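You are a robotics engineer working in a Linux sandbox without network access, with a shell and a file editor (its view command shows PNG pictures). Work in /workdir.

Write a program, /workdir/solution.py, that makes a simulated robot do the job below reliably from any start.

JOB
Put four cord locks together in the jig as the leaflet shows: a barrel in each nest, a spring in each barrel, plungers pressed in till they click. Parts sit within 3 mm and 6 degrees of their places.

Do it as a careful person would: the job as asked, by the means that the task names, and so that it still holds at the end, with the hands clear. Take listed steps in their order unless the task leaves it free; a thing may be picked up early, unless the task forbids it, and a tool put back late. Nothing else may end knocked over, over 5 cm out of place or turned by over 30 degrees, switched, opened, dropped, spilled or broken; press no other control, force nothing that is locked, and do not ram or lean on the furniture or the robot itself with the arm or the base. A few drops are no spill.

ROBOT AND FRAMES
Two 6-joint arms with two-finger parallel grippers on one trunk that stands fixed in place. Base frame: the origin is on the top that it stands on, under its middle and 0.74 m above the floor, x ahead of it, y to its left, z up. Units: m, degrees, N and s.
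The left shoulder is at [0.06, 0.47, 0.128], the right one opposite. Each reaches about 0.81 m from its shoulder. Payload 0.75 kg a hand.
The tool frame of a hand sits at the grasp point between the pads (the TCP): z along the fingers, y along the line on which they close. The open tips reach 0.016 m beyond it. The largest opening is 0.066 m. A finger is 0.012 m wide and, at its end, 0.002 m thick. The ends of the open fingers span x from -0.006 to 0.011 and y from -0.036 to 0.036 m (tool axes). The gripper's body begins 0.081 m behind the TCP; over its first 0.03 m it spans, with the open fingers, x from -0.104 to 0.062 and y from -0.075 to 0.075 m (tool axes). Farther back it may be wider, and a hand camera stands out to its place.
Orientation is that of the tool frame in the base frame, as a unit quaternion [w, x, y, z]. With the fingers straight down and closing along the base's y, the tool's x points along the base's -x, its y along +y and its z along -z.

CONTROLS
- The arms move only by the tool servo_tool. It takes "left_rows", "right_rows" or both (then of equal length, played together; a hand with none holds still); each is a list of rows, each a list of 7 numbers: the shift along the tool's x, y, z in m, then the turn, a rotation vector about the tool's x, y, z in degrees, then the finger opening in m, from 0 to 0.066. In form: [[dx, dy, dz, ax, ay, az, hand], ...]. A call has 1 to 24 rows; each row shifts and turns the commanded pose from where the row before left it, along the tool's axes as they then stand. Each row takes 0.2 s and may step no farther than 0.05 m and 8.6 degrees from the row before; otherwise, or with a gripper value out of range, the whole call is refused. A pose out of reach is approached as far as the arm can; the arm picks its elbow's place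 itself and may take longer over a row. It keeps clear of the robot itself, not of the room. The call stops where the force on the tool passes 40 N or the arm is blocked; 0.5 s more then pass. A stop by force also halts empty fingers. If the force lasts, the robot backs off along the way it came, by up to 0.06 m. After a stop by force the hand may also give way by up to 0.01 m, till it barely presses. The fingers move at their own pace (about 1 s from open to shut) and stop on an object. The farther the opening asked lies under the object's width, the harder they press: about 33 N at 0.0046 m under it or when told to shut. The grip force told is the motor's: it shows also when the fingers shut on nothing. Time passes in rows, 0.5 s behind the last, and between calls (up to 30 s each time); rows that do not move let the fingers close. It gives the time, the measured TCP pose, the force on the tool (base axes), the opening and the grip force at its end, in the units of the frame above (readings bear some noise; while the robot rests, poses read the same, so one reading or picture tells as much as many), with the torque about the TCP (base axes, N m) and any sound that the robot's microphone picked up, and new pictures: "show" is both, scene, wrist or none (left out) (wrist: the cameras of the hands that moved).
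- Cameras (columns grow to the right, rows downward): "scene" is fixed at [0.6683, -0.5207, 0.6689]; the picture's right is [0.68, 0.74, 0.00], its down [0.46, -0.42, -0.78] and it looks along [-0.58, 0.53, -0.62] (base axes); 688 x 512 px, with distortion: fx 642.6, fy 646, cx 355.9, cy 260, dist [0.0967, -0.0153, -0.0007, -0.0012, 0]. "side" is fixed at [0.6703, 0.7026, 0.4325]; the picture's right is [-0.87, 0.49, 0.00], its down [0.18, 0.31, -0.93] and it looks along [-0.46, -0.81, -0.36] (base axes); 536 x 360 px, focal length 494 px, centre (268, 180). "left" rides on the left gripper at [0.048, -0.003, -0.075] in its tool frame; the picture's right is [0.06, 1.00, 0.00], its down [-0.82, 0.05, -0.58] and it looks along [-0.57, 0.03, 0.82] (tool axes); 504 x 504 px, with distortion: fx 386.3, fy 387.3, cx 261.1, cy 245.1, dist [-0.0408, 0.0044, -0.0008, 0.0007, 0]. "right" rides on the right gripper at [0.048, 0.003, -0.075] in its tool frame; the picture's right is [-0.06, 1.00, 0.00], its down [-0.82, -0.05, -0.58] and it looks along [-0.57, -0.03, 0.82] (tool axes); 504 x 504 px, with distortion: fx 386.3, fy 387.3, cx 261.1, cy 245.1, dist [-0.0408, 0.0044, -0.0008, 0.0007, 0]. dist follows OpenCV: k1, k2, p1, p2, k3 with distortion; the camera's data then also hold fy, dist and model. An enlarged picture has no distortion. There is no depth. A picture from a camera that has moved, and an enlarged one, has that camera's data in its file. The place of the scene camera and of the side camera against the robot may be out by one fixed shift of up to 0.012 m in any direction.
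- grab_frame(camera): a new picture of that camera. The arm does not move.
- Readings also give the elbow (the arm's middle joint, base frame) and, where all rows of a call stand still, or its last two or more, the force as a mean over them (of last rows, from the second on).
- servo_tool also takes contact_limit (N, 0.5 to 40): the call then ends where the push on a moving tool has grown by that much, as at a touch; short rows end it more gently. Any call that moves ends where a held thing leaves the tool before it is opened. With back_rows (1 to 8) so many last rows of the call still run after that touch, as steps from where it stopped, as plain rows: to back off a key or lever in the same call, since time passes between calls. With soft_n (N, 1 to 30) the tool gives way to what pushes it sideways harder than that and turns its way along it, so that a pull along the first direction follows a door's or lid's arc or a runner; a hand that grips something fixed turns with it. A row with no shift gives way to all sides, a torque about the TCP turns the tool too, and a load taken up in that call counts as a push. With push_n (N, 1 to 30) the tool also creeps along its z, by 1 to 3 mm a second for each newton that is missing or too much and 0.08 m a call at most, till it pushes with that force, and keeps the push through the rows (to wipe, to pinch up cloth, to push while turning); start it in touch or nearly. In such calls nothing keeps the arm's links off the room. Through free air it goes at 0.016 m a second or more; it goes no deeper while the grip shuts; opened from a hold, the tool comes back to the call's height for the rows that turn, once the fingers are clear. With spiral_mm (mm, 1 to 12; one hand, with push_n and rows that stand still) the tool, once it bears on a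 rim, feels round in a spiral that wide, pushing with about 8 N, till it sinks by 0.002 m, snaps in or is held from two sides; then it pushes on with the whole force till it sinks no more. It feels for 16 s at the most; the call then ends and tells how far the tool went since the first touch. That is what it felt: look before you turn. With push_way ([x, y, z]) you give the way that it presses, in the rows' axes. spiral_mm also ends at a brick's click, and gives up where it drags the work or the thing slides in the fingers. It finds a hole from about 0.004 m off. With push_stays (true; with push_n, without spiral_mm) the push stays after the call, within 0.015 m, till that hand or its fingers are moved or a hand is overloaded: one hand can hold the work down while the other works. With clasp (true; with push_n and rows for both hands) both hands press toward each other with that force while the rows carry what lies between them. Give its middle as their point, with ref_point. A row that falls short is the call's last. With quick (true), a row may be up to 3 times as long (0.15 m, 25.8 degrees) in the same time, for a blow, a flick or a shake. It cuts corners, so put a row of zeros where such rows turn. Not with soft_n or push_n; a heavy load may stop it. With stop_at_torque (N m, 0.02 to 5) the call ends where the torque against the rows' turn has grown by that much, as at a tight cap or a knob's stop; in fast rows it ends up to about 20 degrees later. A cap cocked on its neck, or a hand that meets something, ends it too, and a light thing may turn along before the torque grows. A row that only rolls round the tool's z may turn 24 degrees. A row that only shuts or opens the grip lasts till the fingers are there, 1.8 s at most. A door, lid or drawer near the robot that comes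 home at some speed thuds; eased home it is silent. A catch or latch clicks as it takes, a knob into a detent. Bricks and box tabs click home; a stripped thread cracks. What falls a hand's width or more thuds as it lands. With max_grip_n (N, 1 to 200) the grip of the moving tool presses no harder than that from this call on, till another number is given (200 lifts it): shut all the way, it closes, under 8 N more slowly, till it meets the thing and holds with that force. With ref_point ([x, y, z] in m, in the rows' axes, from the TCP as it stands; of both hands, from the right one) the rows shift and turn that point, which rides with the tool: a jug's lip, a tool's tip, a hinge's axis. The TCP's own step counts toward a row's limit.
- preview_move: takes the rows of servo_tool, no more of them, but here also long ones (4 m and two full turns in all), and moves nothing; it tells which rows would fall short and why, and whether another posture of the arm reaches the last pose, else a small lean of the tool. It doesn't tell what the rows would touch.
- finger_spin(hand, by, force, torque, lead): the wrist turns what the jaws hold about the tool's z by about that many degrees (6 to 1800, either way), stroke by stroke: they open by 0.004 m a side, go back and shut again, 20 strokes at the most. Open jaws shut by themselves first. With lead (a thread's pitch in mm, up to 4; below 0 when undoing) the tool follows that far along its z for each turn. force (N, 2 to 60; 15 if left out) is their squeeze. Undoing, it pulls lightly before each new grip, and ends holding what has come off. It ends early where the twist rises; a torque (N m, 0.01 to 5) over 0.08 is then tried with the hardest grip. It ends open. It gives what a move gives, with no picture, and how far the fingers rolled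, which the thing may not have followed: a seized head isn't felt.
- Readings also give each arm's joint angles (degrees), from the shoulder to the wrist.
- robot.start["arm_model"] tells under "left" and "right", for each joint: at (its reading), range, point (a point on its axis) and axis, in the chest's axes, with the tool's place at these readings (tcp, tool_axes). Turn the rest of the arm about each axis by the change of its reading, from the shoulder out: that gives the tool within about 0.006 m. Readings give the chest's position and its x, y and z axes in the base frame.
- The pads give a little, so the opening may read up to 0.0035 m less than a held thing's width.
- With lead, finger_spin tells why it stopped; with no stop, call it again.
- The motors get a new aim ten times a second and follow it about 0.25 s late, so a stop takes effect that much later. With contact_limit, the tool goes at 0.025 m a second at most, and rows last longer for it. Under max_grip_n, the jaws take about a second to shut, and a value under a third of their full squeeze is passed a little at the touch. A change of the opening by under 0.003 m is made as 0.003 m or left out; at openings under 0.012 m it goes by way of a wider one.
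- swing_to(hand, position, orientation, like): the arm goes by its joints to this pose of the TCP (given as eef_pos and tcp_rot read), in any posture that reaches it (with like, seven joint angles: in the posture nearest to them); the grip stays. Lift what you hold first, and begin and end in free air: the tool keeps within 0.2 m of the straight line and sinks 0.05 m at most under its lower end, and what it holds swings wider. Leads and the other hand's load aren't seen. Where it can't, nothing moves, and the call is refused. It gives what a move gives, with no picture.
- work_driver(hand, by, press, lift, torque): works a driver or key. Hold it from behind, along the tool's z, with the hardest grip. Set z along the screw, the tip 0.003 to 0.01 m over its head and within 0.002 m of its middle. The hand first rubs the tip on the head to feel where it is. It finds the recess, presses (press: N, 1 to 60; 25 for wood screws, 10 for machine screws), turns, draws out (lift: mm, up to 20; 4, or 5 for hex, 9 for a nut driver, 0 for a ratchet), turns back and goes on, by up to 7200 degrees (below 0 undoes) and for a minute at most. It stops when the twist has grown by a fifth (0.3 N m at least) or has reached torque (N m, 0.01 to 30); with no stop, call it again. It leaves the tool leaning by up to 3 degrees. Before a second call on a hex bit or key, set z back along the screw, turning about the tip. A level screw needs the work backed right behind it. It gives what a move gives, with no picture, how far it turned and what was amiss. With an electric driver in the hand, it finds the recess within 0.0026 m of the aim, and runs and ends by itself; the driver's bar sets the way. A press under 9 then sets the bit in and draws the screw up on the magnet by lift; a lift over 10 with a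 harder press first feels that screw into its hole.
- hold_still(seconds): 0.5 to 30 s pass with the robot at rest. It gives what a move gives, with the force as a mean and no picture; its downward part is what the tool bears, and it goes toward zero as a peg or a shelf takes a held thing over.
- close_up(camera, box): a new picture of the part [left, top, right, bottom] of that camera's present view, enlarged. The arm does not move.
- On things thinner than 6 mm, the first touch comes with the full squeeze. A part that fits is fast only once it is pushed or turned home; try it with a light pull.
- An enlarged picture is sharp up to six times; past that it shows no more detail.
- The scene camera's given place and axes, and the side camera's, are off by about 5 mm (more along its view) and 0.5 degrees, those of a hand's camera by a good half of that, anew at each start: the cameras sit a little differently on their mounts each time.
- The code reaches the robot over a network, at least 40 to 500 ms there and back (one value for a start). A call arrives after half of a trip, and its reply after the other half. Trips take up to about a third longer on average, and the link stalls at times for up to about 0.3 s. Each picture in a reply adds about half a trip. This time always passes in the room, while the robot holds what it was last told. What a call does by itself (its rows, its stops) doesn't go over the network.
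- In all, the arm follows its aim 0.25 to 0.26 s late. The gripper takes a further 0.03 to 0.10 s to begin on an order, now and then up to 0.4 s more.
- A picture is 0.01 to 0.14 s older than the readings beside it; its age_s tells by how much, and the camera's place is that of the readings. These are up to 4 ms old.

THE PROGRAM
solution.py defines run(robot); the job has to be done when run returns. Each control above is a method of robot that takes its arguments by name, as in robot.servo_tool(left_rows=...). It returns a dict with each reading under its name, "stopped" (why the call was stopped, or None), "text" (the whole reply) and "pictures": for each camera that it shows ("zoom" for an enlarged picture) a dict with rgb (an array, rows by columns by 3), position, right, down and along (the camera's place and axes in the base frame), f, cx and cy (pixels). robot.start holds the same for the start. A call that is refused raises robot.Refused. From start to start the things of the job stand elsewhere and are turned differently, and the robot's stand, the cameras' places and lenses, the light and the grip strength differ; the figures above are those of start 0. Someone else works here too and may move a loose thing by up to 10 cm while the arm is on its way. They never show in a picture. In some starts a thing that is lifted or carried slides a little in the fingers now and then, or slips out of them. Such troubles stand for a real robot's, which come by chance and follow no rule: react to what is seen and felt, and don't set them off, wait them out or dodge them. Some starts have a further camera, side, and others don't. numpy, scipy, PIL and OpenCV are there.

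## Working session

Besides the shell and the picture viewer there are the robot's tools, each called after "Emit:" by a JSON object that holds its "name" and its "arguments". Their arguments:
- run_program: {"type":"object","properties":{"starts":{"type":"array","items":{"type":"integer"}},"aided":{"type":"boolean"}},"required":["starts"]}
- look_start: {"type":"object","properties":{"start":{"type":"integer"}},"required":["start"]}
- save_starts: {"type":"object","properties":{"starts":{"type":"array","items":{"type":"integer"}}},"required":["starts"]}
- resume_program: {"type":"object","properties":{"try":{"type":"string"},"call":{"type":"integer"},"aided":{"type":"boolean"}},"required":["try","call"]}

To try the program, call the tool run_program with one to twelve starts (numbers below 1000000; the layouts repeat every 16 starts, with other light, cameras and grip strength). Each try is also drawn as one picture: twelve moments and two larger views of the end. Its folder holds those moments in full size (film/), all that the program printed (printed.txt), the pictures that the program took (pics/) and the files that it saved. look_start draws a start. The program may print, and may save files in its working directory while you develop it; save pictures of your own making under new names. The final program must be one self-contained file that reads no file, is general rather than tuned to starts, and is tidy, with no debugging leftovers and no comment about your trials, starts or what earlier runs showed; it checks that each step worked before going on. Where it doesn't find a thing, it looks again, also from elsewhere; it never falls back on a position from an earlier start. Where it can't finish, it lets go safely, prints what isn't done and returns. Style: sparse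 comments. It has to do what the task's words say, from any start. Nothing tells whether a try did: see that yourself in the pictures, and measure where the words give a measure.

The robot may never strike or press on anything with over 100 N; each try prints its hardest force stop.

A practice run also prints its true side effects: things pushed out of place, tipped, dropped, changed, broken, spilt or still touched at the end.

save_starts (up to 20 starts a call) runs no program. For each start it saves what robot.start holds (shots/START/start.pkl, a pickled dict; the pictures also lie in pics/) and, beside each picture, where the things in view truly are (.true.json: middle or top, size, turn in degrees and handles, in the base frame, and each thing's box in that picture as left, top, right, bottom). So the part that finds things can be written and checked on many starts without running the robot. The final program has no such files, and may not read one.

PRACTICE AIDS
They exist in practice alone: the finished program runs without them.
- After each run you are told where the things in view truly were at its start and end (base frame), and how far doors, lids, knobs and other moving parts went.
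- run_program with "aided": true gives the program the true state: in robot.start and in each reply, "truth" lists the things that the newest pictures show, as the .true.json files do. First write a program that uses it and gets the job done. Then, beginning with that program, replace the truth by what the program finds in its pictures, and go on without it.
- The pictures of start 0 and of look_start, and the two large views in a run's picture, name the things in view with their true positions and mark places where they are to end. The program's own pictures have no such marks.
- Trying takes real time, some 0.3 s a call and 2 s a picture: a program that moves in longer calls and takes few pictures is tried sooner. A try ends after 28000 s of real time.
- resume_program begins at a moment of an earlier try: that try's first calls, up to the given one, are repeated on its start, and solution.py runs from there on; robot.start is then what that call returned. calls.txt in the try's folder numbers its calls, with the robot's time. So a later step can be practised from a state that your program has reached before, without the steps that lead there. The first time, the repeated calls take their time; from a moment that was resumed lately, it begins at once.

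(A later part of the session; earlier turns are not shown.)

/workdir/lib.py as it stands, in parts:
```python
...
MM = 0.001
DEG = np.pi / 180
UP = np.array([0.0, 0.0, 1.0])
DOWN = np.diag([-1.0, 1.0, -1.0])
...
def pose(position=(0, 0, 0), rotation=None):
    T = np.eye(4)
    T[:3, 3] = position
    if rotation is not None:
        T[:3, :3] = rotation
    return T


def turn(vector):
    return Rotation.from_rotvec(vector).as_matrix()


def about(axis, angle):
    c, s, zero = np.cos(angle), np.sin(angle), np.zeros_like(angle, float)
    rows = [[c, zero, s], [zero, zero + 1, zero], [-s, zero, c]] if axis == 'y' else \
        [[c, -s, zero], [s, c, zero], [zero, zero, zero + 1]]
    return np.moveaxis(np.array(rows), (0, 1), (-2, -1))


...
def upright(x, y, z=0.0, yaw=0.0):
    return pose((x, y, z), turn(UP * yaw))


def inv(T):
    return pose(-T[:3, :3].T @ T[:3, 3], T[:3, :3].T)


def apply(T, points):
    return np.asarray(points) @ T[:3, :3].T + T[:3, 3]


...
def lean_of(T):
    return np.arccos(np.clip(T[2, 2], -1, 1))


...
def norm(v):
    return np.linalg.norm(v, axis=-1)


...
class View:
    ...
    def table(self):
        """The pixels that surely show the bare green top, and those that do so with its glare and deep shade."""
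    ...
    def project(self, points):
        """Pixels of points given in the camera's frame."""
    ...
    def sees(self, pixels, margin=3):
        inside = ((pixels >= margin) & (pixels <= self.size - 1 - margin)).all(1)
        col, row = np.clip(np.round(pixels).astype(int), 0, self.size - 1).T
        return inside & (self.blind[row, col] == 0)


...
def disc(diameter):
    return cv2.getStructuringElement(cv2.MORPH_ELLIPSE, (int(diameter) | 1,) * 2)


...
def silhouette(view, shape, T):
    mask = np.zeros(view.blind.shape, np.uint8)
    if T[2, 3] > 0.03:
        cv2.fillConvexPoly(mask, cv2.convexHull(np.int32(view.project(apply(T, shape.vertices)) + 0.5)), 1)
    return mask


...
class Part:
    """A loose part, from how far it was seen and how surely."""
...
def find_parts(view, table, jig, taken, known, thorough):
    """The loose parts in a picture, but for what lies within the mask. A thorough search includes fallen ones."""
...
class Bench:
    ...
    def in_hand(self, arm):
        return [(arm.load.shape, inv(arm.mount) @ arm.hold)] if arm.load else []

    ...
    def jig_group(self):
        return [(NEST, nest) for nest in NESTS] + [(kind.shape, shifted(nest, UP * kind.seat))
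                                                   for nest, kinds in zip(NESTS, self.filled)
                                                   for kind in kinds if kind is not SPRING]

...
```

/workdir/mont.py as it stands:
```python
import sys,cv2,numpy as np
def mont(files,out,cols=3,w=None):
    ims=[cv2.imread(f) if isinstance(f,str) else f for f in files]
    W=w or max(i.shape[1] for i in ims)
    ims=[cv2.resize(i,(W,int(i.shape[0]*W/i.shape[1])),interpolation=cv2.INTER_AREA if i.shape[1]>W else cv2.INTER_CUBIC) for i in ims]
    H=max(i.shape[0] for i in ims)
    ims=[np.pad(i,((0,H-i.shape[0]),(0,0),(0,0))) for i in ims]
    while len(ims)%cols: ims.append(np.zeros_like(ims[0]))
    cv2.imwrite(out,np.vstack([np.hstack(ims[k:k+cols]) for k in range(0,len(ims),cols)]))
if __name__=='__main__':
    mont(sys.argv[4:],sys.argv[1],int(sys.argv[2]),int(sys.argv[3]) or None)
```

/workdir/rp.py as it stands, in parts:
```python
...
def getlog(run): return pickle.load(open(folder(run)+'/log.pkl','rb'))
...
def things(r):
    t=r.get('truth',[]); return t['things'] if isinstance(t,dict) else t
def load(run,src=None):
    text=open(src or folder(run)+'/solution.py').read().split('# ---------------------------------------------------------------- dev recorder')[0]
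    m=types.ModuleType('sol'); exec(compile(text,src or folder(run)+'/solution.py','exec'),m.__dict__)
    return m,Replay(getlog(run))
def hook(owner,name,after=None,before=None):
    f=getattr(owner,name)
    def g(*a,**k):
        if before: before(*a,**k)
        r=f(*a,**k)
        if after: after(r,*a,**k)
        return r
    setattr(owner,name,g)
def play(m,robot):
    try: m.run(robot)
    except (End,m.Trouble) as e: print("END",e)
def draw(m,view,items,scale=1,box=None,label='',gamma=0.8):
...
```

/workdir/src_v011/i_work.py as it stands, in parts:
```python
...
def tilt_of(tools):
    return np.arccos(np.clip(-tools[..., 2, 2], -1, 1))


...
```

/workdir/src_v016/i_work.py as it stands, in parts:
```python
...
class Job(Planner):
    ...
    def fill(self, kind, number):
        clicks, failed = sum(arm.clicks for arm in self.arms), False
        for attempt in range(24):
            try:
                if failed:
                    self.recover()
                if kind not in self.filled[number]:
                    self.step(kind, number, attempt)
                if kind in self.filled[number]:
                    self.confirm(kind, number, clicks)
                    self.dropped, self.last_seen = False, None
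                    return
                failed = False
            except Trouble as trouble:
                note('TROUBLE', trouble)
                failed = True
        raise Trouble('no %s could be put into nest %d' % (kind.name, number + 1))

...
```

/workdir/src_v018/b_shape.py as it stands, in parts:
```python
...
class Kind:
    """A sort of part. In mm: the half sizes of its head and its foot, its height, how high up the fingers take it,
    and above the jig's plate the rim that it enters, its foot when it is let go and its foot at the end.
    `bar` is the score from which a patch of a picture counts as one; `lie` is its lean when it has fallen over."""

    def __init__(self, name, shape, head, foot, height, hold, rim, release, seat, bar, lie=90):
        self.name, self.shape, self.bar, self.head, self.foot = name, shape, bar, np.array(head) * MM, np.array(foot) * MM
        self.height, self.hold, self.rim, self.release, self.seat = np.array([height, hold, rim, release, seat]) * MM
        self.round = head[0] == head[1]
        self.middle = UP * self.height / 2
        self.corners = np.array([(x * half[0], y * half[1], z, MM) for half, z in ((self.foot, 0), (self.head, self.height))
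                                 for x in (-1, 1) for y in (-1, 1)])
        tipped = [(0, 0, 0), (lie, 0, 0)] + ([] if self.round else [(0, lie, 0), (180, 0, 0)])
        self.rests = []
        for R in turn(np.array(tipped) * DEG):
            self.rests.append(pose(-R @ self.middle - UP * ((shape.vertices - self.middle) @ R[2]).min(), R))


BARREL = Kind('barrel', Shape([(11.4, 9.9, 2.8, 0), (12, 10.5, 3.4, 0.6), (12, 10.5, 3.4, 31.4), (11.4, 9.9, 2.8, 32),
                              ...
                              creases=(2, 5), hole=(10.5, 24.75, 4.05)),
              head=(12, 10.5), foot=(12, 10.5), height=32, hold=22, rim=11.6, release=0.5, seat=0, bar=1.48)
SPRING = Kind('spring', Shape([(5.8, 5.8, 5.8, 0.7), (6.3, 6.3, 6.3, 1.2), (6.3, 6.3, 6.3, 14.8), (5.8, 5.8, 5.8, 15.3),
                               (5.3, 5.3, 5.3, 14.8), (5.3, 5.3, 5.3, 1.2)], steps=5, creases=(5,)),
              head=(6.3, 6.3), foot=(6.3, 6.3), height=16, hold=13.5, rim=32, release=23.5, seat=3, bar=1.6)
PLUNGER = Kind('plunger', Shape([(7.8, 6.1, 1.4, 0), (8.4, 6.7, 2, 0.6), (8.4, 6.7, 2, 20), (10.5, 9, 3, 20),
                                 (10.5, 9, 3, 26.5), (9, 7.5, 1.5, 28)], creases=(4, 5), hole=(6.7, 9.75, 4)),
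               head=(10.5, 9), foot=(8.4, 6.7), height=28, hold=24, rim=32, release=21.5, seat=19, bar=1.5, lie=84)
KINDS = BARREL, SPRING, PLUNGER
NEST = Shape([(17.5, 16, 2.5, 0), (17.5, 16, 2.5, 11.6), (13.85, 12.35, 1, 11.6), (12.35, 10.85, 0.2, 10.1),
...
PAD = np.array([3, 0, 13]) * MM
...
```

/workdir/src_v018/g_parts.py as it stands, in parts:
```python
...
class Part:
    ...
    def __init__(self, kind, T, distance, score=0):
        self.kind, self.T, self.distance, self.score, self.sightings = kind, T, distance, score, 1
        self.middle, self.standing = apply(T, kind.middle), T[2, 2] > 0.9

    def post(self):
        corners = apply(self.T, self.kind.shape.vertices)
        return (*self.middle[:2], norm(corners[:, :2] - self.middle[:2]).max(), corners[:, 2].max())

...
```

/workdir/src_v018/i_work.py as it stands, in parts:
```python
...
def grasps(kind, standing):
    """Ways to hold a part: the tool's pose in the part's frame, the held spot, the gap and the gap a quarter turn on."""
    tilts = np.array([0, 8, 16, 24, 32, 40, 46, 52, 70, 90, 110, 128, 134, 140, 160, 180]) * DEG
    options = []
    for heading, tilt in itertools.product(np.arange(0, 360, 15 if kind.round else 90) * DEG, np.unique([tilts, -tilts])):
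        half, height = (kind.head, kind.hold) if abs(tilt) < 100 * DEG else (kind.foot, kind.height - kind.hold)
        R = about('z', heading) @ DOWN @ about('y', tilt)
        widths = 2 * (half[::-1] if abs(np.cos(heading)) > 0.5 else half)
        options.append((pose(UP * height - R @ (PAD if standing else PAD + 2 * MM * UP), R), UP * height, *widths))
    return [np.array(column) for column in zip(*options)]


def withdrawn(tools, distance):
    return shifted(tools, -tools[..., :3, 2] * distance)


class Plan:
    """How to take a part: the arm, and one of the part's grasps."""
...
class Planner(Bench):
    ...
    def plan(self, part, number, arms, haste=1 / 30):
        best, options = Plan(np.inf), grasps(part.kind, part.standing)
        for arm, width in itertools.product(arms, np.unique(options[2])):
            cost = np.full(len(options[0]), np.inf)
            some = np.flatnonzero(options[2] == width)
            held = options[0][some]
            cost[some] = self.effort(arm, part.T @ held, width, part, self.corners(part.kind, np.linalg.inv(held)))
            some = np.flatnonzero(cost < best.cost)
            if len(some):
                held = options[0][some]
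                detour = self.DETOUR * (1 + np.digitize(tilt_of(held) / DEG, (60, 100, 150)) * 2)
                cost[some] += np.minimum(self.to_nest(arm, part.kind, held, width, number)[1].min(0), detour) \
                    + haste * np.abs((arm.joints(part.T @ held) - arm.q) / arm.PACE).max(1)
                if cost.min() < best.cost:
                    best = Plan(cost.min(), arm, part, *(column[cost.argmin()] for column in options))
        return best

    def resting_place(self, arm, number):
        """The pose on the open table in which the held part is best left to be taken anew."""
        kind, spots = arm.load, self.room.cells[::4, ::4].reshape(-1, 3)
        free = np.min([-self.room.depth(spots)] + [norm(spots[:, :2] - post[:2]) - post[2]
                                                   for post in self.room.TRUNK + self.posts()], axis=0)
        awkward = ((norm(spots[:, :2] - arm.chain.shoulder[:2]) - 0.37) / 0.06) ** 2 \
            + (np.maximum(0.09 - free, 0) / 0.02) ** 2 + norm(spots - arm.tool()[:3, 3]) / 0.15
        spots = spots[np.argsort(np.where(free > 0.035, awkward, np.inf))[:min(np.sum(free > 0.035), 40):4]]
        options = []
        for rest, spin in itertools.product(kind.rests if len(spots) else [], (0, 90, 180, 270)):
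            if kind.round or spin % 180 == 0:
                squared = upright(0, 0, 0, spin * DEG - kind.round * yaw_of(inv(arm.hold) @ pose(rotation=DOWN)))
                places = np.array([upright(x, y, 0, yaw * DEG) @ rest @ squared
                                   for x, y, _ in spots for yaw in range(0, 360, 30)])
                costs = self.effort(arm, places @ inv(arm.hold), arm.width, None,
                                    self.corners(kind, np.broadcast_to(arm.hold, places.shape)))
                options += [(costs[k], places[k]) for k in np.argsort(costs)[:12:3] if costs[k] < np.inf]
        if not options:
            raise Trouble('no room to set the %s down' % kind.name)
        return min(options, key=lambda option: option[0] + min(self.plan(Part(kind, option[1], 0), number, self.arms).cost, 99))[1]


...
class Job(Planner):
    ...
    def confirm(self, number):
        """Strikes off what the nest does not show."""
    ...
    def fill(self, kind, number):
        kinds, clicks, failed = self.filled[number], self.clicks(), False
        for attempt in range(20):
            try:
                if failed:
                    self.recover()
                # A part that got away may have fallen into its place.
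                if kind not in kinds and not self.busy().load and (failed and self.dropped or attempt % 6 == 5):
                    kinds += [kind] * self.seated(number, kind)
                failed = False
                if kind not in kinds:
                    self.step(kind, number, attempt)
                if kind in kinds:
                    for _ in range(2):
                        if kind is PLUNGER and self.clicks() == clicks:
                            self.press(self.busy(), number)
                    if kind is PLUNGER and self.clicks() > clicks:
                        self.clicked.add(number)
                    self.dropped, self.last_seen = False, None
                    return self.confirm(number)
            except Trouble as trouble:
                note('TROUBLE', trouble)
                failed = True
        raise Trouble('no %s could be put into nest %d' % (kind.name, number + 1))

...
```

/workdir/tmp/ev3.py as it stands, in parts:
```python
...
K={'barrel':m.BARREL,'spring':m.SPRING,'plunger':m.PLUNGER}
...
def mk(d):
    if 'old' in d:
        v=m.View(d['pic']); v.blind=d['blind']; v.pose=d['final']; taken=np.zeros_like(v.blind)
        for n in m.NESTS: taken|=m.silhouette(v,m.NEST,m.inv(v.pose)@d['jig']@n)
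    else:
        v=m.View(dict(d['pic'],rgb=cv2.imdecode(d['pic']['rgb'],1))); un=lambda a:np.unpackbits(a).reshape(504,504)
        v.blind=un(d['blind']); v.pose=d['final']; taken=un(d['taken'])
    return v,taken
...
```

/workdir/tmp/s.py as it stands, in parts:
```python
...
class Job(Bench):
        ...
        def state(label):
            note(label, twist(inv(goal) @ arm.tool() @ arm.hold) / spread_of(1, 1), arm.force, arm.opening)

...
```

```bash
cd /workdir && cat > tmp/loose.py <<'EOF'
from rp import *
import sys
# loose, not-held parts whose pose changes
for run in sys.argv[1:]:
    log=getlog(run); known=[]
    for n,(nm,k,r) in enumerate(log):
        if isinstance(r,str): continue
        if 'left_eef_pos' in r: last=r
        for t in things(r):
            if 'cord lock' not in t['name'] and 'spring' not in t['name']: continue
            c=np.array(t['centre'])*1000
            held=any(np.linalg.norm(np.array(last[h+'_eef_pos'])*1000-c)<40 and 0.005<last[h+'_opening']<0.0235 for h in ('left','right'))
            if held or (abs(c[0]-125)<5 and -80<c[1]<130 and c[2]>19): continue
            if not any(nm2==t['name'] and np.linalg.norm(c2-c)<2.5 for nm2,c2 in known):
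                known.append((t['name'],c))
                if n>60: print(run,n,t['name'],c,t.get('yaw'),t.get('tilt'))
print(t)
EOF
./py tmp/loose.py 019_start{3,31,13,1,5,9,10,0} | cut -c1-260
```

```text
019_start3 112 cord lock barrel [ 169. -134.   15.] 109.0 90
019_start3 112 cord lock barrel [ 157. -167.   16.] 91.0 0
019_start3 146 cord lock barrel [ 173. -134.   15.] 109.0 90
019_start31 423 cord lock barrel [ 251. -142.   16.] 30.0 0
019_start31 493 cord lock barrel [ 240. -140.   11.] 114.0 90
019_start31 529 cord lock barrel [ 249. -141.   11.] -60.0 90
019_start31 568 cord lock barrel [ 250. -213.   16.] 1.0 0
019_start31 570 cord lock barrel [ 247. -211.   16.] 6.0 0
019_start31 600 cord lock barrel [131. -70.  58.] 89.0 60
019_start31 658 cord lock barrel [ 250. -117.   11.] -112.0 90
019_start13 187 cord lock barrel [ 308. -221.   12.] -13.0 90
019_start13 384 cord lock barrel [ 279. -145.   12.] -2.0 90
019_start13 401 cord lock barrel [267. -54.  12.] -2.0 90
019_start13 467 cord lock barrel [ 279. -169.   12.] -4.0 90
019_start13 503 cord lock barrel [231. -97.  12.] 27.0 90
019_start13 541 cord lock barrel [ 231. -122.   12.] 26.0 90
019_start13 592 cord lock barrel [ 255. -144.   12.] 27.0 90
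019_start13 755 cord lock barrel [ 254. -168.   12.] 116.0 90
019_start1 227 cord lock barrel [ 40. 333.  12.] 27.0 90
019_start1 227 steel spring [ 59. 323.   8.] -101.0 0
019_start5 145 cord lock barrel [ 78. 187.  15.] -25.0 90
019_start5 199 cord lock barrel [253. 284.  12.] -153.0 90
019_start5 299 cord lock barrel [254. 308.  12.] -153.0 90
019_start9 142 cord lock barrel [-43.  86.  11.] 117.0 90
019_start10 109 cord lock barrel [ 170. -170.   12.] 119.0 90
019_start10 125 cord lock barrel [186. -99.  16.] 107.0 0
019_start10 403 cord lock barrel [ 255. -241.   16.] 90.0 0
019_start10 514 steel spring [  46. -138.    8.] 54.0 180
019_start10 679 cord lock plunger [183.  93.  10.] 116.0 83
019_start10 977 cord lock plunger [232. 140.  10.] -82.0 83
019_start10 1026 cord lock plunger [280.  94.  10.] -142.0 83
019_start10 1065 cord lock plunger [279. 166.  10.] -143.0 83
019_start10 1100 cord lock plunger [281. 215.  10.] -142.0 83
019_start10 1135 cord lock plunger [280. 239.  10.] -142.0 83
019_start10 1170 cord lock plunger [256. 263.  10.] -141.0 83
019_start10 1205 cord lock plunger [232. 190.  10.] -171.0 83
019_start10 1252 cord lock plunger [256. 167.  10.] -143.0 83
019_start10 1287 cord lock plunger [281. 190.  10.] -141.0 83
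019_start10 1480 cord lock plunger [280. 118.  10.] -142.0 83
019_start10 1515 cord lock plunger [257. 142.  10.] -142.0 83
019_start0 195 cord lock barrel [ 157. -232.   12.] 19.0 90
019_start0 332 cord lock barrel [ 273. -196.   16.] -29.0 0
019_start0 446 steel spring [  47. -210.    8.] 53.0 0
019_start0 657 cord lock plunger [175. 172.  10.] 164.0 83
019_start0 834 cord lock plunger [277. 192.  14.] -150.0 0
{'name': 'cord lock plunger', 'centre': [0.126, 0.038, 0.043], 'size': [0.021, 0.018, 0.028], 'yaw': -90.0, 'tilt': 0, 'foot_top_z': [0.029, 0.057]}
```

```bash
cd /workdir && for r in 1 5 9 10; do echo "=== $r"; grep -v -E "^   (lower|ring|seated|load)" runs/019_start$r/notes.txt | sed -n '/INJECTED/,$p' | cut -c1-110 | uniq -c | head -$([ $r = 10 ] && echo 70 || echo 32); done; cat tmp/hu.py
```

```text
=== 1
      1 INJECTED DROP barrel [-13.9  302.41  90.05]
      1 TROUBLE injected
      1 lost barrel
      1 fill barrel 3 []
      2 fill barrel 3 [inf]
      1 fill barrel 3 [19.42]
      1 TROUBLE no room to take the barrel
      1 fill barrel 3 [18.14]
      1 TROUBLE no room to take the barrel
      1 fill barrel 3 [18.19]
      1 TROUBLE no room to take the barrel
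      1 fill barrel 3 [18.23]
      1 TROUBLE no room to take the barrel
      1 fill barrel 3 [18.26]
      1 TROUBLE no room to take the barrel
      1 fill barrel 3 [18.39]
      1 TROUBLE no room to take the barrel
      1 fill barrel 3 [18.39]
      1 TROUBLE no room to take the barrel
      1 fill barrel 3 [18.39]
      1 TROUBLE no room to take the barrel
      1 fill barrel 3 [18.42]
      1 TROUBLE no room to take the barrel
      1 fill barrel 3 [18.45]
      1 TROUBLE no room to take the barrel
      1 fill barrel 3 [18.44]
      1 TROUBLE no room to take the barrel
      1 fill barrel 3 [18.11]
      1 TROUBLE no room to take the barrel
      2 fill barrel 3 [inf]
=== 5
      1 INJECTED DROP barrel [107.97 206.43  87.12]
      1 TROUBLE injected
      1 lost barrel
      1 fill barrel 1 [7.1  8.72]
      1 grip barrel left 0.02 0.021 39.8395 [ 0.28  0.38  0.1   0.02 -0.29 -0.02]
      1 set down barrel [265.86 296.    12.  ] 90.0
      1 fill barrel 1 [ 9.34 12.88]
      1 grip barrel left 0.02 0.021 30.6138 [-0.65  0.26  0.68  0.67  0.1   0.35]
      1 insert barrel left 1 9.3375 0.5 14.4234 31.5324 106.6649
      1 TROUBLE the barrel did not go in
      1 insert barrel left 1 0.2167 0.5 5.0148 31.8838 107.3521
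      1 fill barrel 2 [12.64]
      1 grip barrel left 0.02 0.021 39.6717 [ 1.14  0.43 -0.56  0.35  0.2   0.17]
      1 set down barrel [238.14 304.    12.  ] 90.0
      1 fill barrel 2 [12.53]
      1 grip barrel left 0.0203 0.024 39.2666 [ 0.08 -1.12  0.61  0.02 -0.15  0.21]
      1 set down barrel [324. 408.   0.] 0.0
      1 fill barrel 2 [0.36]
      1 TROUBLE the barrel is not where it was seen
      2 fill barrel 2 []
      1 fill barrel 2 [0.54]
      1 TROUBLE the barrel is not where it was seen
      1 fill barrel 2 []
      1 fill barrel 2 [0.33]
      1 grip barrel left 0.0229 0.024 0.3716 [-0.73  1.84  0.26 -0.15 -0.6  -0.14]
      1 insert barrel left 2 -0.3289 0.5 8.2808 0.3622 91.8471
      1 GONE barrel 2
     12 fill barrel 3 []
      1 fill barrel 3 [24.24]
      1 TROUBLE the barrel is not where it was seen
      5 fill barrel 3 []
      1 fill barrel 3 [24.25]
=== 9
      1 INJECTED DROP barrel [ 34.84 108.35  85.39]
      1 TROUBLE injected
      1 lost barrel
      1 fill barrel 1 [10.54  0.21]
      1 grip barrel left 0.0231 0.024 0.1353 [ 0.05 -0.17 -0.7   0.05  0.03 -0.3 ]
      1 insert barrel left 1 0.4103 0.5 7.9826 0.806 76.4908
      1 fill barrel 2 [10.37]
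      1 grip barrel left 0.0202 0.021 32.1776 [ 0.24 -0.31  0.5   0.15 -0.09 -0.05]
      1 insert barrel left 2 0.7221 0.5 7.823 32.0236 120.0287
      1 fill barrel 3 []
      1 fill barrel 3 [1.94]
      1 TROUBLE the barrel is not where it was seen
      1 fill barrel 3 []
      1 fill barrel 3 [3.27]
      1 TROUBLE the barrel is not where it was seen
      1 fill barrel 3 []
     15 fill barrel 3 [inf]
=== 10
      1 INJECTED DROP barrel [233.27 -61.96  89.63]
      1 TROUBLE injected
      1 lost barrel
      1 fill barrel 3 [ inf 4.05 3.97]
      1 TROUBLE the barrel is not where it was seen
      1 fill barrel 3 [3.87  inf]
      1 grip barrel right 0.0202 0.021 15.0077 [ 1.17 -0.41 -0.77 -0.09  0.3   0.08]
      1 insert barrel right 3 2.2365 0.5 10.414 15.8259 58.5117
      1 fill barrel 2 [5.61]
      1 grip barrel right 0.0228 0.024 0.2245 [ 1.38  0.56 -0.04 -0.08 -0.1  -0.09]
      1 insert barrel right 2 2.2788 0.5 11.2761 1.1223 57.926
      1 fill barrel 0 []
      1 fill barrel 0 [0.19]
      1 grip barrel right 0.0233 0.024 0.2516 [-0.86  0.13 -0.76 -0.04  0.03 -0.43]
      1 insert barrel right 0 0.3725 0.5 7.7053 0.5332 92.1948
      4 fill barrel 1 []
      1 fill barrel 1 [12.92]
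      1 grip barrel right 0.0202 0.021 38.6211 [ 0.49  1.09  0.05 -0.3   0.02  0.2 ]
      1 set down barrel [ 252. -240.    0.] 0.0
      1 fill barrel 1 [0.54]
      1 grip barrel right 0.0228 0.024 0.267 [ 0.07 -0.25  0.18  0.11 -0.13  0.15]
      1 insert barrel right 1 0.0792 0.5 11.783 0.606 77.1794
      1 fill spring 3 [4.7  3.69 3.77 3.68]
      1 grip spring right 0.0113 0.0126 15.9077 [ 1.33 -0.12 -0.43  0.21  0.23 -0.45]
      1 insert spring right 3 26.0737 26.2418 2.332 16.1036 57.1462
      1 fill spring 2 [3.55 1.1  1.24]
      1 grip spring right 0.0113 0.0126 0.0809 [-0.38  0.3  -0.89 -0.03 -0.11 -0.1 ]
      1 INJECTED DROP spring [  65.9  -135.42   79.42]
      1 TROUBLE injected
      1 lost spring
      1 fill spring 2 [3.6 1.2]
      1 grip spring right 0.0113 0.0126 7.9739 [ 1.09 -0.37 -1.06  0.44  0.24 -0.08]
      1 insert spring right 2 25.5515 25.6166 2.4349 6.8294 60.7697
      1 fill spring 1 [3.19]
      1 grip spring right 0.0113 0.0126 16.0897 [ 0.36  0.4  -0.21 -0.12  0.25 -0.07]
      1 insert spring right 1 24.6974 24.6724 2.525 15.6174 72.6644
      1 fill spring 0 []
      1 fill spring 0 [0.17]
      1 grip spring right 0.0113 0.0126 0.2162 [ 0.45  2.28 -2.22 -0.59 -0.05 -0.17]
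      1 insert spring right 0 25.4639 27.0997 0.8642 0.1771 91.7273
      1 fill plunger 0 [3.72 3.88 3.94 3.81]
      1 grip plunger left 0.0168 0.018 16.7923 [ 0.35  0.27 -0.86  0.12  0.3   0.03]
      1 INJECTED DROP plunger [212.01 222.35  98.18]
      1 TROUBLE injected
      1 lost plunger
      1 fill plunger 0 [3.59 3.88 4.46]
      1 grip plunger left 0.0168 0.018 16.5152 [-0.64  0.02 -0.48  0.04 -0.1   0.4 ]
      1 insert plunger left 0 21.0216 21.5 7.9692 15.5022 66.0636
      1 pressed 1
      1 fill plunger 1 [0.35 1.04]
      1 grip plunger left 0.0197 0.021 0.6918 [-0.5   0.27  0.1  -0.14 -0.24  0.18]
      1 insert plunger left 1 22.0308 21.5 11.6249 0.4303 64.5641
      1 pressed 1
      1 fill plunger 2 [1.35]
      1 grip plunger left 0.0197 0.021 7.8616 [-0.38  0.46 -0.08  0.32  0.05 -0.18]
      1 insert plunger left 2 20.6664 21.5 9.6244 7.4572 80.8345
      1 pressed 1
      4 fill plunger 3 []
      1 fill plunger 3 [29.98]
      1 grip plunger left 0.0125 0.0134 25.1124 [-0.93 -0.37 -4.   -0.08 -0.55 -0.05]
      1 set down plunger [228.   157.92   8.35] 84.0
      1 fill plunger 3 [11.38]
      1 grip plunger left 0.0168 0.018 30.2555 [ 1.45  0.01  0.55  0.03 -0.04  0.04]
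      1 set down plunger [288.06 102.96   8.35] 84.0
      1 fill plunger 3 [11.21]
      1 grip plunger left 0.0168 0.018 30.4068 [ 0.54 -1.85 -0.29  0.09  0.08  0.01]
      1 set down plunger [288.06 174.96   8.35] 84.0
      1 fill plunger 3 [11.21]
      1 grip plunger left 0.0168 0.018 30.4353 [ 1.41 -0.08 -0.3   0.16 -0.02  0.01]
      1 set down plunger [288.06 222.96   8.35] 84.0
from rp import *
import sys
run=sys.argv[1]; lo,hi=int(sys.argv[2]),int(sys.argv[3])
ims=[]
m,robot=load(run); m.note=lambda *a:None
robot.log=robot.log[:hi]
last={}
def sj(r,s,arm,view):
    if robot.n<lo: return
    last['v']=(view,arm,r is not None and round(r.support,2))
    im=view.rgb[...,::-1].copy()
    for t in things(robot.last):
        if 'lock' in t['name'] or 'spring' in t['name']:
            p=m.apply(m.inv(view.pose),[t['centre']])
            cv2.circle(im,tuple(view.project(p)[0].astype(int).tolist()),14,(255,0,255),1)
    for n in m.NESTS: cv2.circle(im,tuple(view.project(m.apply(m.inv(view.pose)@s.calibration.jig()@n,[(0,0,0.01)]))[0].astype(int).tolist()),5,(0,0,255),-1)
    cv2.putText(im,'%d %s j%s s%d'%(robot.n,arm.name[0],last['v'][2],arm.sightings),(5,30),0,1,(0,255,255),2); ims.append(im)
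def sp(r,s,arm,view,*a):
    if robot.n<lo or not ims: return
    cv2.putText(ims[-1],' '.join(p.kind.name[0] for p in r),(5,60),0,1,(0,255,255),2)
hook(m.Bench,'see_jig',after=sj); hook(m.Bench,'see_parts',after=sp)
play(m,robot); print(len(ims))
mont(ims[:30],sys.argv[4],6,260)
```

```bash
cd /workdir
python3 - <<'EOF'
p='src/b_shape.py'; s=open(p).read()
s=s.replace("""    `bar` is the score from which a patch of a picture counts as one; `lie` is its lean when it has fallen over.\"\"\"

    def __init__(self, name, shape, head, foot, height, hold, rim, release, seat, bar, lie=90):""",
"""    `bar` is the score from which a patch of a picture counts as one; `falls` are the leans and rolls (degrees)
    in which it may lie when it has fallen over.\"\"\"

    def __init__(self, name, shape, head, foot, height, hold, rim, release, seat, bar, falls):""")
s=s.replace("""        tipped = [(0, 0, 0), (lie, 0, 0)] + ([] if self.round else [(0, lie, 0), (180, 0, 0)])
        self.rests = []
        for R in turn(np.array(tipped) * DEG):
            self.rests.append(pose(-R @ self.middle - UP * ((shape.vertices - self.middle) @ R[2]).min(), R))
""","""        self.rests = []
        for lean, roll in np.array([(0, 0), *falls]) * DEG:
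            R = about('y', lean) @ about('z', roll)
            self.rests.append(pose(-R @ self.middle - UP * ((shape.vertices - self.middle) @ R[2]).min(), R))
""")
s=s.replace("release=0.5, seat=0, bar=1.48)","release=0.5, seat=0, bar=1.48,\n              falls=[(90, 0), (90, 90), (180, 0), (90, 45), (90, -45)])")
s=s.replace("seat=3, bar=1.6)","seat=3, bar=1.6,\n              falls=[(90, 90)])")
s=s.replace("seat=19, bar=1.5, lie=84)","seat=19, bar=1.5,\n               falls=[(84, 0), (84, 90), (180, 0)])")
open(p,'w').write(s)

p='src/g_parts.py'; s=open(p).read()
s=s.replace("""        self.middle, self.standing = apply(T, kind.middle), T[2, 2] > 0.9
""","""        self.middle, self.standing = apply(T, kind.middle), T[2, 2] > 0.9
        if abs(T[2, 2]) < 0.5:
            # The fingers roll a part that lies on an edge onto a face.
            self.T = T @ upright(0, 0, 0, (np.arctan2(T[2, 1], T[2, 0]) + np.pi / 4) % (np.pi / 2) - np.pi / 4)
""")
open(p,'w').write(s)

p='src/i_work.py'; s=open(p).read()
old=s[s.index('    """Ways to hold a part'):s.index("def withdrawn")]
new='''    """Ways to hold a part: the tool's pose in the part's frame, the held spot, the gap, the gap a quarter turn on,
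    and how often the part has to be set down before it stands."""
    options, pad = [], PAD if standing else PAD + 2 * MM * UP
    tilts = np.array([0, 8, 16, 24, 32, 40, 46, 52, 70, 90, 110, 128, 140, 160, 180])
    for heading, tilt in itertools.product(np.arange(0, 360, 15 if kind.round else 90) * DEG, np.unique([tilts, -tilts])):
        half, height = (kind.head, kind.hold) if abs(tilt) < 100 else (kind.foot, kind.height - kind.hold)
        R = about('z', heading) @ DOWN @ about('y', tilt * DEG)
        widths = 2 * (half[::-1] if abs(np.cos(heading)) > 0.5 else half)
        # On the table the hand can lean by 52 degrees to its camera's side and by 40 to the other.
        stops = 1 + (not -52 <= tilt <= 40) + (not -140 <= tilt <= 128)
        options.append((pose(UP * height - R @ pad, R), UP * height, *widths, stops))
    for heading, end in itertools.product([] if standing or kind.round else np.arange(0, 360, 15) * DEG, (1, -1)):
        R = about('z', heading) @ turn((end * np.pi / 2, 0, 0))
        options.append((pose(kind.middle - R @ pad, R), kind.middle, kind.height, kind.height, 2))
    return [np.array(column) for column in zip(*options)]


'''
s=s.replace(old,new)
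s=s.replace("""        best, options = Plan(np.inf), grasps(part.kind, part.standing)
""","""        best, (*options, stops) = Plan(np.inf), grasps(part.kind, part.standing)
""")
s=s.replace("""                detour = self.DETOUR * (1 + np.digitize(tilt_of(held) / DEG, (60, 100, 150)) * 2)
""","""                detour = self.DETOUR * (2 * stops[some] - 1)
""")
s=s.replace("itertools.product(kind.rests if len(spots) else [], (0, 90, 180, 270))","itertools.product(kind.rests[:4] if len(spots) else [], (0, 90, 180, 270))")
s=s.replace("""                    self.dropped, self.last_seen = False, None
                    return self.confirm(number)""","""                    if all(kind in others for others in self.filled):
                        self.dropped, self.last_seen = False, None
                    return self.confirm(number)""")
s=s.replace("for attempt in range(20):\n            try:\n                if failed:","for attempt in range(24):\n            try:\n                if failed:")
open(p,'w').write(s)
EOF
./build.sh inj.py; cat tmp/collect2.py; cat tmp/ev3.py
```

```text
1682 lib.py
from rp import *
import sys,os
os.makedirs('tmp/vs2',exist_ok=True)
for run in sys.argv[1:]:
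    m,robot=load(run); m.note=lambda *a:None
    robot.log=robot.log[:520] if run=='016_start12' else robot.log
    D=[]; G={}; S=[]
    def add(r,s,view,sure=True):
        if not sure: return
        pixels, sharp = s.shown(view, view.pose, s.cells.reshape(-1, 3))
        pixels, sharp = pixels.reshape(*s.bare.shape, 2), sharp.reshape(s.bare.shape)
        G['g']=G.get('g',False)|m.ndimage.binary_opening((m.sample(m.table_mask(view).astype(np.float32), pixels) > 0.9) & (sharp > 0))
    def bef(s,arm,view,*a,**k):
        jig=m.inv(view.pose)@s.calibration.jig(); taken=np.zeros_like(view.blind)
        for shape,T in [(shape,jig@place) for shape,place in s.jig_group()]+s.in_hand(arm): taken|=m.silhouette(view,shape,T)
        D.append(dict(run=run,n=robot.n,pic=robot.log[robot.n][2]['pictures'][arm.name],final=view.pose.copy(),blind=np.packbits(view.blind),taken=np.packbits(cv2.dilate(taken,m.disc(7))),
                      truth=things(robot.last),known=[(p.kind.name,p.T.copy(),p.distance) for p in s.parts],jig=s.calibration.jig(),green=G['g'].copy(),bare=s.room.bare.copy()))
    def sj(r,s,arm,view):
        S.append(dict(run=run,n=robot.n,pic=robot.log[robot.n][2]['pictures'][arm.name],final=view.pose.copy(),blind=np.packbits(view.blind),T=None if r is None else r.T.copy(),
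                      filled=[[k.name for k in f] for f in s.filled],truth=things(robot.last),load=arm.load and (arm.load.name,m.inv(arm.mount)@arm.hold),by=sys._getframe(2).f_code.co_name,jig=s.calibration.jig()))
    hook(m.Bench,'see_parts',before=bef); hook(m.Room,'add',after=add); hook(m.Bench,'see_jig',after=sj)
    try: play(m,robot)
    except Exception as e: print('ERR',e)
    print(run,len(D),len(S),robot.n,len(robot.log),flush=True); pickle.dump((D,S),open(f'tmp/vs2/{run}.pkl','wb'))
from rp import *
import lib as m,os,sys,collections
from multiprocessing import Pool
K={'barrel':m.BARREL,'spring':m.SPRING,'plunger':m.PLUNGER}
def views():
    D=[]
    for d in pickle.load(open('tmp/views.pkl','rb')):
        d=dict(d); d['old']=1; d['known']=[]; D.append(d)
    for f in sorted(glob.glob('tmp/vs/*.pkl')): D+=pickle.load(open(f,'rb'))[:36]
    for f in sorted(glob.glob('tmp/vs2/*.pkl')): D+=pickle.load(open(f,'rb'))[0]
    return D
def mk(d):
    if 'old' in d:
        v=m.View(d['pic']); v.blind=d['blind']; v.pose=d['final']; taken=np.zeros_like(v.blind)
        for n in m.NESTS: taken|=m.silhouette(v,m.NEST,m.inv(v.pose)@d['jig']@n)
    else:
        v=m.View(dict(d['pic'],rgb=cv2.imdecode(d['pic']['rgb'],1))); un=lambda a:np.unpackbits(a).reshape(504,504)
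        v.blind=un(d['blind']); v.pose=d['final']; taken=un(d['taken'])
    return v,taken
def one(i):
    d=D[i]; v,taken=mk(d); R=[];miss=[]
    T=[(t['name'].split()[-1],np.array(t['centre']),t['yaw']) for t in d['truth'] if t['name'].split()[-1] in K and t['centre'][2]<0.0185]
    got=set()
    table=v.table[int(os.environ.get('MASK',1))]
    for p in m.find_parts(v,table,d["jig"],taken,[m.Part(K[k],t,ds) for k,t,ds in d['known']] if KNOWN else [],THOR):
        j=int(np.argmin([m.norm(p.middle[:2]-t[1][:2]) for t in T])) if T else None; e=m.norm(p.middle[:2]-T[j][1][:2]) if T else 1
        lab=T[j][0] if e<0.012 else ('near' if e<0.025 else 'none')
        if lab==p.kind.name: got.add(j)
        R.append(dict(i=i,kind=p.kind.name,lab=lab,score=p.score,st=p.standing,e=e,dist=p.distance,T=m.inv(v.pose)@p.T))
    for j,t in enumerate(T):
        k=K[t[0]]; P=m.inv(v.pose)@m.upright(*t[1][:2],0,t[2]*m.DEG); px=v.project(m.apply(P,k.shape.vertices))
        if j not in got and P[2,3]>0.05 and v.sees(px,8).all() and m.norm(P[:3,3])<0.40:
            f=m.fit_part(v,k,t[1],0,k.rests[:1])
            miss.append(dict(i=i,kind=t[0],T=f.T if f else P,dist=m.norm(P[:3,3]),sup=f.support if f else 0,so=m.stands_out(v,table,k,f.T) if f else 0))
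    return R,miss
if __name__=='__main__':
    KNOWN,THOR=int(sys.argv[1]),int(sys.argv[2]); D=views(); t0=time.time()
    out=Pool(2).map(one,range(len(D))); R=sum([o[0] for o in out],[]); M=sum([o[1] for o in out],[])
    pickle.dump((R,M),open('tmp/ev3.pkl','wb'))
    print(time.time()-t0,len(D),'missed',collections.Counter(x['kind'] for x in M)); print(sorted(collections.Counter((x['kind'],x['lab'],bool(x['st'])) for x in R).items()))
    ims=[]
    for x in [x for x in R if x['kind']!=x['lab'] or not x['st']][:36]+M[:48]:
        v,_=mk(D[x['i']]); ims.append(cv2.resize(draw(m,v,[([(K[x['kind']].shape,np.eye(4))],x['T'])],3,'auto',''),(125,125)))
        cv2.putText(ims[-1],'F %s %.2f %.2f'%(x['kind'][:1],x['score'],x['dist']) if 'score' in x else 'M%s %.2f %.2f %.2f'%(x['kind'][:1],x['sup'],x['so'],x['dist']),(1,11),0,0.37,(0,255,255)); cv2.putText(ims[-1],str(x['i']),(1,121),0,0.37,(0,255,255))
    mont(ims,'tmp/o.png',12,125)
```

```bash
cd /workdir && cat > tmp/collect3.py <<'EOF'
from rp import *
import sys,os
os.makedirs('tmp/vs3',exist_ok=True)
for run in sys.argv[1:]:
    m,robot=load(run); m.note=lambda *a:None; D=[]
    def bef(s,arm,view,*a,**k):
        if not hasattr(s,'inj'): return
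        jig=m.inv(view.pose)@s.calibration.jig(); taken=np.zeros_like(view.blind)
        for shape,T in [(shape,jig@place) for shape,place in s.jig_group()]+s.in_hand(arm): taken|=m.silhouette(view,shape,T)
        D.append(dict(run=run,n=robot.n,pic=robot.log[robot.n][2]['pictures'][arm.name],final=view.pose.copy(),blind=np.packbits(view.blind),taken=np.packbits(cv2.dilate(taken,m.disc(7))),
                      truth=things(robot.last),known=[(p.kind.name,p.T.copy(),p.distance) for p in s.parts],jig=s.calibration.jig(),bare=np.packbits(s.room.bare),state=s.calibration.state.copy()))
    hook(m.Bench,'see_parts',before=bef)
    try: play(m,robot)
    except Exception as e: print('ERR',e)
    print(run,len(D),robot.n,len(robot.log),flush=True); pickle.dump(D,open(f'tmp/vs3/{run}.pkl','wb'))
EOF
(./py tmp/collect3.py 019_start{3,31,13,1} > tmp/a.txt 2>&1 &); timeout 570 ./py tmp/collect3.py 019_start{5,9,0,10} > tmp/b.txt 2>&1; cat tmp/a.txt tmp/b.txt | cut -c1-100
```

```text
Stopped: no barrel could be put into nest 2
Not done: the barrel in nest 2, the spring in nest 1, the spring in nest 2, the spring in nest 3, th
019_start3 43 452 453
Stopped: no barrel could be put into nest 1
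Not done: the barrel in nest 1, the barrel in nest 2, the spring in nest 1, the spring in nest 2, th
019_start31 21 664 665
Stopped: no barrel could be put into nest 1
Not done: the barrel in nest 1, the spring in nest 1, the spring in nest 2, the spring in nest 3, th
019_start13 59 836 837
Stopped: no barrel could be put into nest 4
Not done: the barrel in nest 4, the spring in nest 1, the spring in nest 2, the spring in nest 3, th
019_start1 29 497 498
Stopped: no barrel could be put into nest 4
Not done: the barrel in nest 3, the barrel in nest 4, the spring in nest 1, the spring in nest 2, th
019_start5 85 783 784
```

```bash
cd /workdir && (./py tmp/collect3.py 019_start{9,0} > tmp/a.txt 2>&1 &); timeout 575 ./py tmp/collect3.py 019_start10 > tmp/b.txt 2>&1; cat tmp/a.txt tmp/b.txt | grep ^019
cat > tmp/ev4.py <<'EOF'
from rp import *
import lib as m,os,sys,collections
from multiprocessing import Pool
from ev3 import mk,K
def views():
    D=[]
    for f in sorted(glob.glob('tmp/vs3/*.pkl')):
        ds=[d for d in pickle.load(open(f,'rb')) if any(t.get('tilt',0)>45 and t['centre'][2]<0.0185 for t in d['truth'] if t['name'].split()[-1] in K)]
        D+=ds[:30]
    return D
def cls(tilt): return 'U' if tilt<45 else 'L' if tilt<135 else 'D'
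def one(i):
    d=D[i]; v,taken=mk(d); out=[]
    T=[(t['name'].split()[-1],np.array(t['centre']),t['yaw'],t.get('tilt',0)) for t in d['truth'] if t['name'].split()[-1] in K and t['centre'][2]<0.0185]
    P=m.find_parts(v,v.table[1],d["jig"],taken,[m.Part(K[k],t,ds) for k,t,ds in d['known']] if KNOWN else [],True); used=set()
    for t in T:
        c=m.apply(m.inv(v.pose),[t[1]]); px=v.project(c); r=v.f[0]*0.02/c[0,2]
        near=[p for p in P if m.norm(p.middle[:2]-t[1][:2])<0.015]; used|={id(p) for p in near}
        if not near and not (v.sees(px+[(r,0),(-r,0),(0,r),(0,-r)],8).all() and m.norm(c[0])<0.38): continue
        p=near[0] if near else None
        out.append(dict(i=i,kind=t[0],true=cls(t[3]) if t[0]!='spring' or cls(t[3])=='L' else 'U',edge=t[0]=='barrel' and cls(t[3])=='L' and t[1][2]>0.0135,got=p and (cls(m.lean_of(p.T)/m.DEG) if p.kind.name==t[0] else p.kind.name),dist=m.norm(c[0]),px=px[0],r=r,T=p and m.inv(v.pose)@p.T,k=p and p.kind.name,score=p and p.score))
    for p in P:
        if id(p) not in used:
            c=m.apply(m.inv(v.pose),[p.middle]); out.append(dict(i=i,kind='none',true='-',edge=False,got=p.kind.name+cls(m.lean_of(p.T)/m.DEG),dist=p.distance,px=v.project(c)[0],r=v.f[0]*0.02/c[0,2],T=m.inv(v.pose)@p.T,k=p.kind.name,score=p.score))
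    return out
def tile(x,size=150):
    v,_=mk(D[x['i']]); h=1.3*x['r']; box=[max(0,x['px'][0]-h),max(0,x['px'][1]-h),x['px'][0]+h,x['px'][1]+h]
    im=cv2.resize(draw(m,v,[([(K[x['k']].shape,np.eye(4))],x['T'])] if x['k'] else [],3,box,'',0.6),(size,size))
    cv2.putText(im,'%d %s%s>%s %.2f'%(x['i'],x['true'],'e'*x['edge'],x['got'],x['dist']),(1,11),0,0.37,(0,255,255)); return im
if __name__=='__main__':
    KNOWN=int(sys.argv[1]); D=views(); t0=time.time()
    R=sum(Pool(2).map(one,range(len(D))),[]); pickle.dump(R,open('tmp/ev4.pkl','wb'))
    print(time.time()-t0,len(D))
    for k,c in sorted(collections.Counter((x['kind'],x['true']+'e'*x['edge'],'near' if x['dist']<0.2 else 'far',str(x['got'])) for x in R).items()): print(k,c)
    mont([tile(x) for x in R if x['true']!=x['got']][:70],'tmp/o.png',10,150)
EOF
```

```text
019_start9 50 493 494
019_start10 98 1556 1557
```

```bash
cd /workdir && ls tmp/vs3; timeout 575 ./py tmp/ev4.py 0
```

```text
019_start1.pkl
019_start10.pkl
019_start13.pkl
019_start3.pkl
019_start31.pkl
019_start5.pkl
019_start9.pkl
389.3813202381134 176Traceback (most recent call last):
  File "/workdir/tmp/ev4.py", line 34, in <module>
    for k,c in sorted(collections.Counter((x['kind'],x['true']+'e'*x['edge'],'near' if x['dist']<0.2 else 'far',str(x['got'])) for x in R).items()): print(k,c)
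                      ~~~~~~~~~~~~~~~~~~~^^^^^^^^^^^^^^^^^^^^^^^^^^^^^^^^^^^^^^^^^^^^^^^^^^^^^^^^^^^^^^^^^^^^^^^^^^^^^^^^^^^^^^^^^^^^^^^^^
    self.update(iterable, **kwds)
    ~~~~~~~~~~~^^^^^^^^^^^^^^^^^^
    _count_elements(self, iterable)
    ~~~~~~~~~~~~~~~^^^^^^^^^^^^^^^^
  File "/workdir/tmp/ev4.py", line 34, in <genexpr>
    for k,c in sorted(collections.Counter((x['kind'],x['true']+'e'*x['edge'],'near' if x['dist']<0.2 else 'far',str(x['got'])) for x in R).items()): print(k,c)
                                                               ~~~^~~~~~~~~~
TypeError: can't multiply sequence by non-int of type 'numpy.bool'
```

```bash
cd /workdir && sed -i "s/'e'\*x\['edge'\]/'e'*int(x['edge'])/g" tmp/ev4.py && cat > tmp/ev4s.py <<'EOF'
import ev4,collections
from ev4 import *
ev4.D=views(); R=pickle.load(open('tmp/ev4.pkl','rb'))
for k,c in sorted(collections.Counter((x['kind'],x['true']+'e'*int(x['edge']),'near' if x['dist']<0.2 else 'far',str(x['got'])) for x in R).items()): print(k,c)
mont([tile(x) for x in R if x['true']!=x['got']][:80],'tmp/o.png',10,150)
EOF
PYTHONPATH=tmp ./py tmp/ev4s.py
```

```text
Traceback (most recent call last):
  File "/workdir/tmp/ev4s.py", line 1, in <module>
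    import ev4,collections
  File "/workdir/tmp/ev4.py", line 1, in <module>
    from rp import *
  File "/workdir/rp.py", line 2, in <module>
    import pickle,cv2,numpy as np,sys,glob,types,time
ModuleNotFoundError: No module named 'cv2'
```

View /workdir/tmp/o.png

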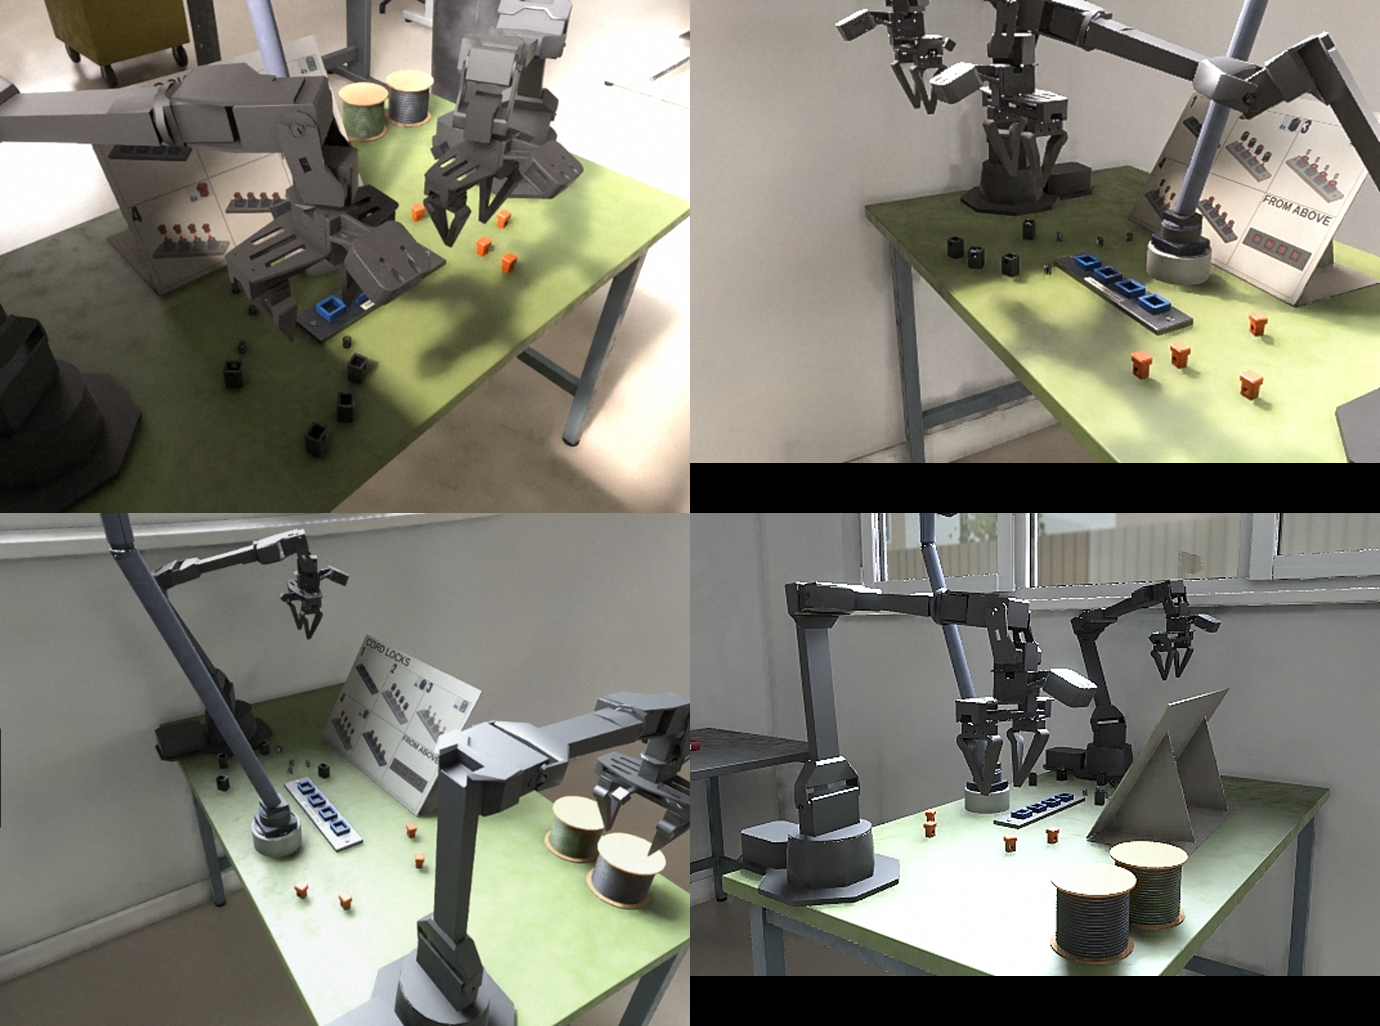

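```bash
cd /workdir && ./py tmp/ev4s.py
```

```text
('barrel', 'L', 'far', 'L') 29
('barrel', 'L', 'far', 'spring') 1
('barrel', 'L', 'near', 'L') 20
('barrel', 'L', 'near', 'None') 4
('barrel', 'Le', 'far', 'L') 12
('barrel', 'Le', 'far', 'None') 8
('barrel', 'Le', 'near', 'L') 3
('barrel', 'Le', 'near', 'None') 1
('barrel', 'U', 'far', 'U') 3
('barrel', 'U', 'near', 'D') 3
('barrel', 'U', 'near', 'U') 10
('plunger', 'U', 'far', 'U') 82
('spring', 'U', 'far', 'L') 13
('spring', 'U', 'far', 'None') 9
('spring', 'U', 'far', 'U') 127
('spring', 'U', 'near', 'None') 11
('spring', 'U', 'near', 'U') 12
```

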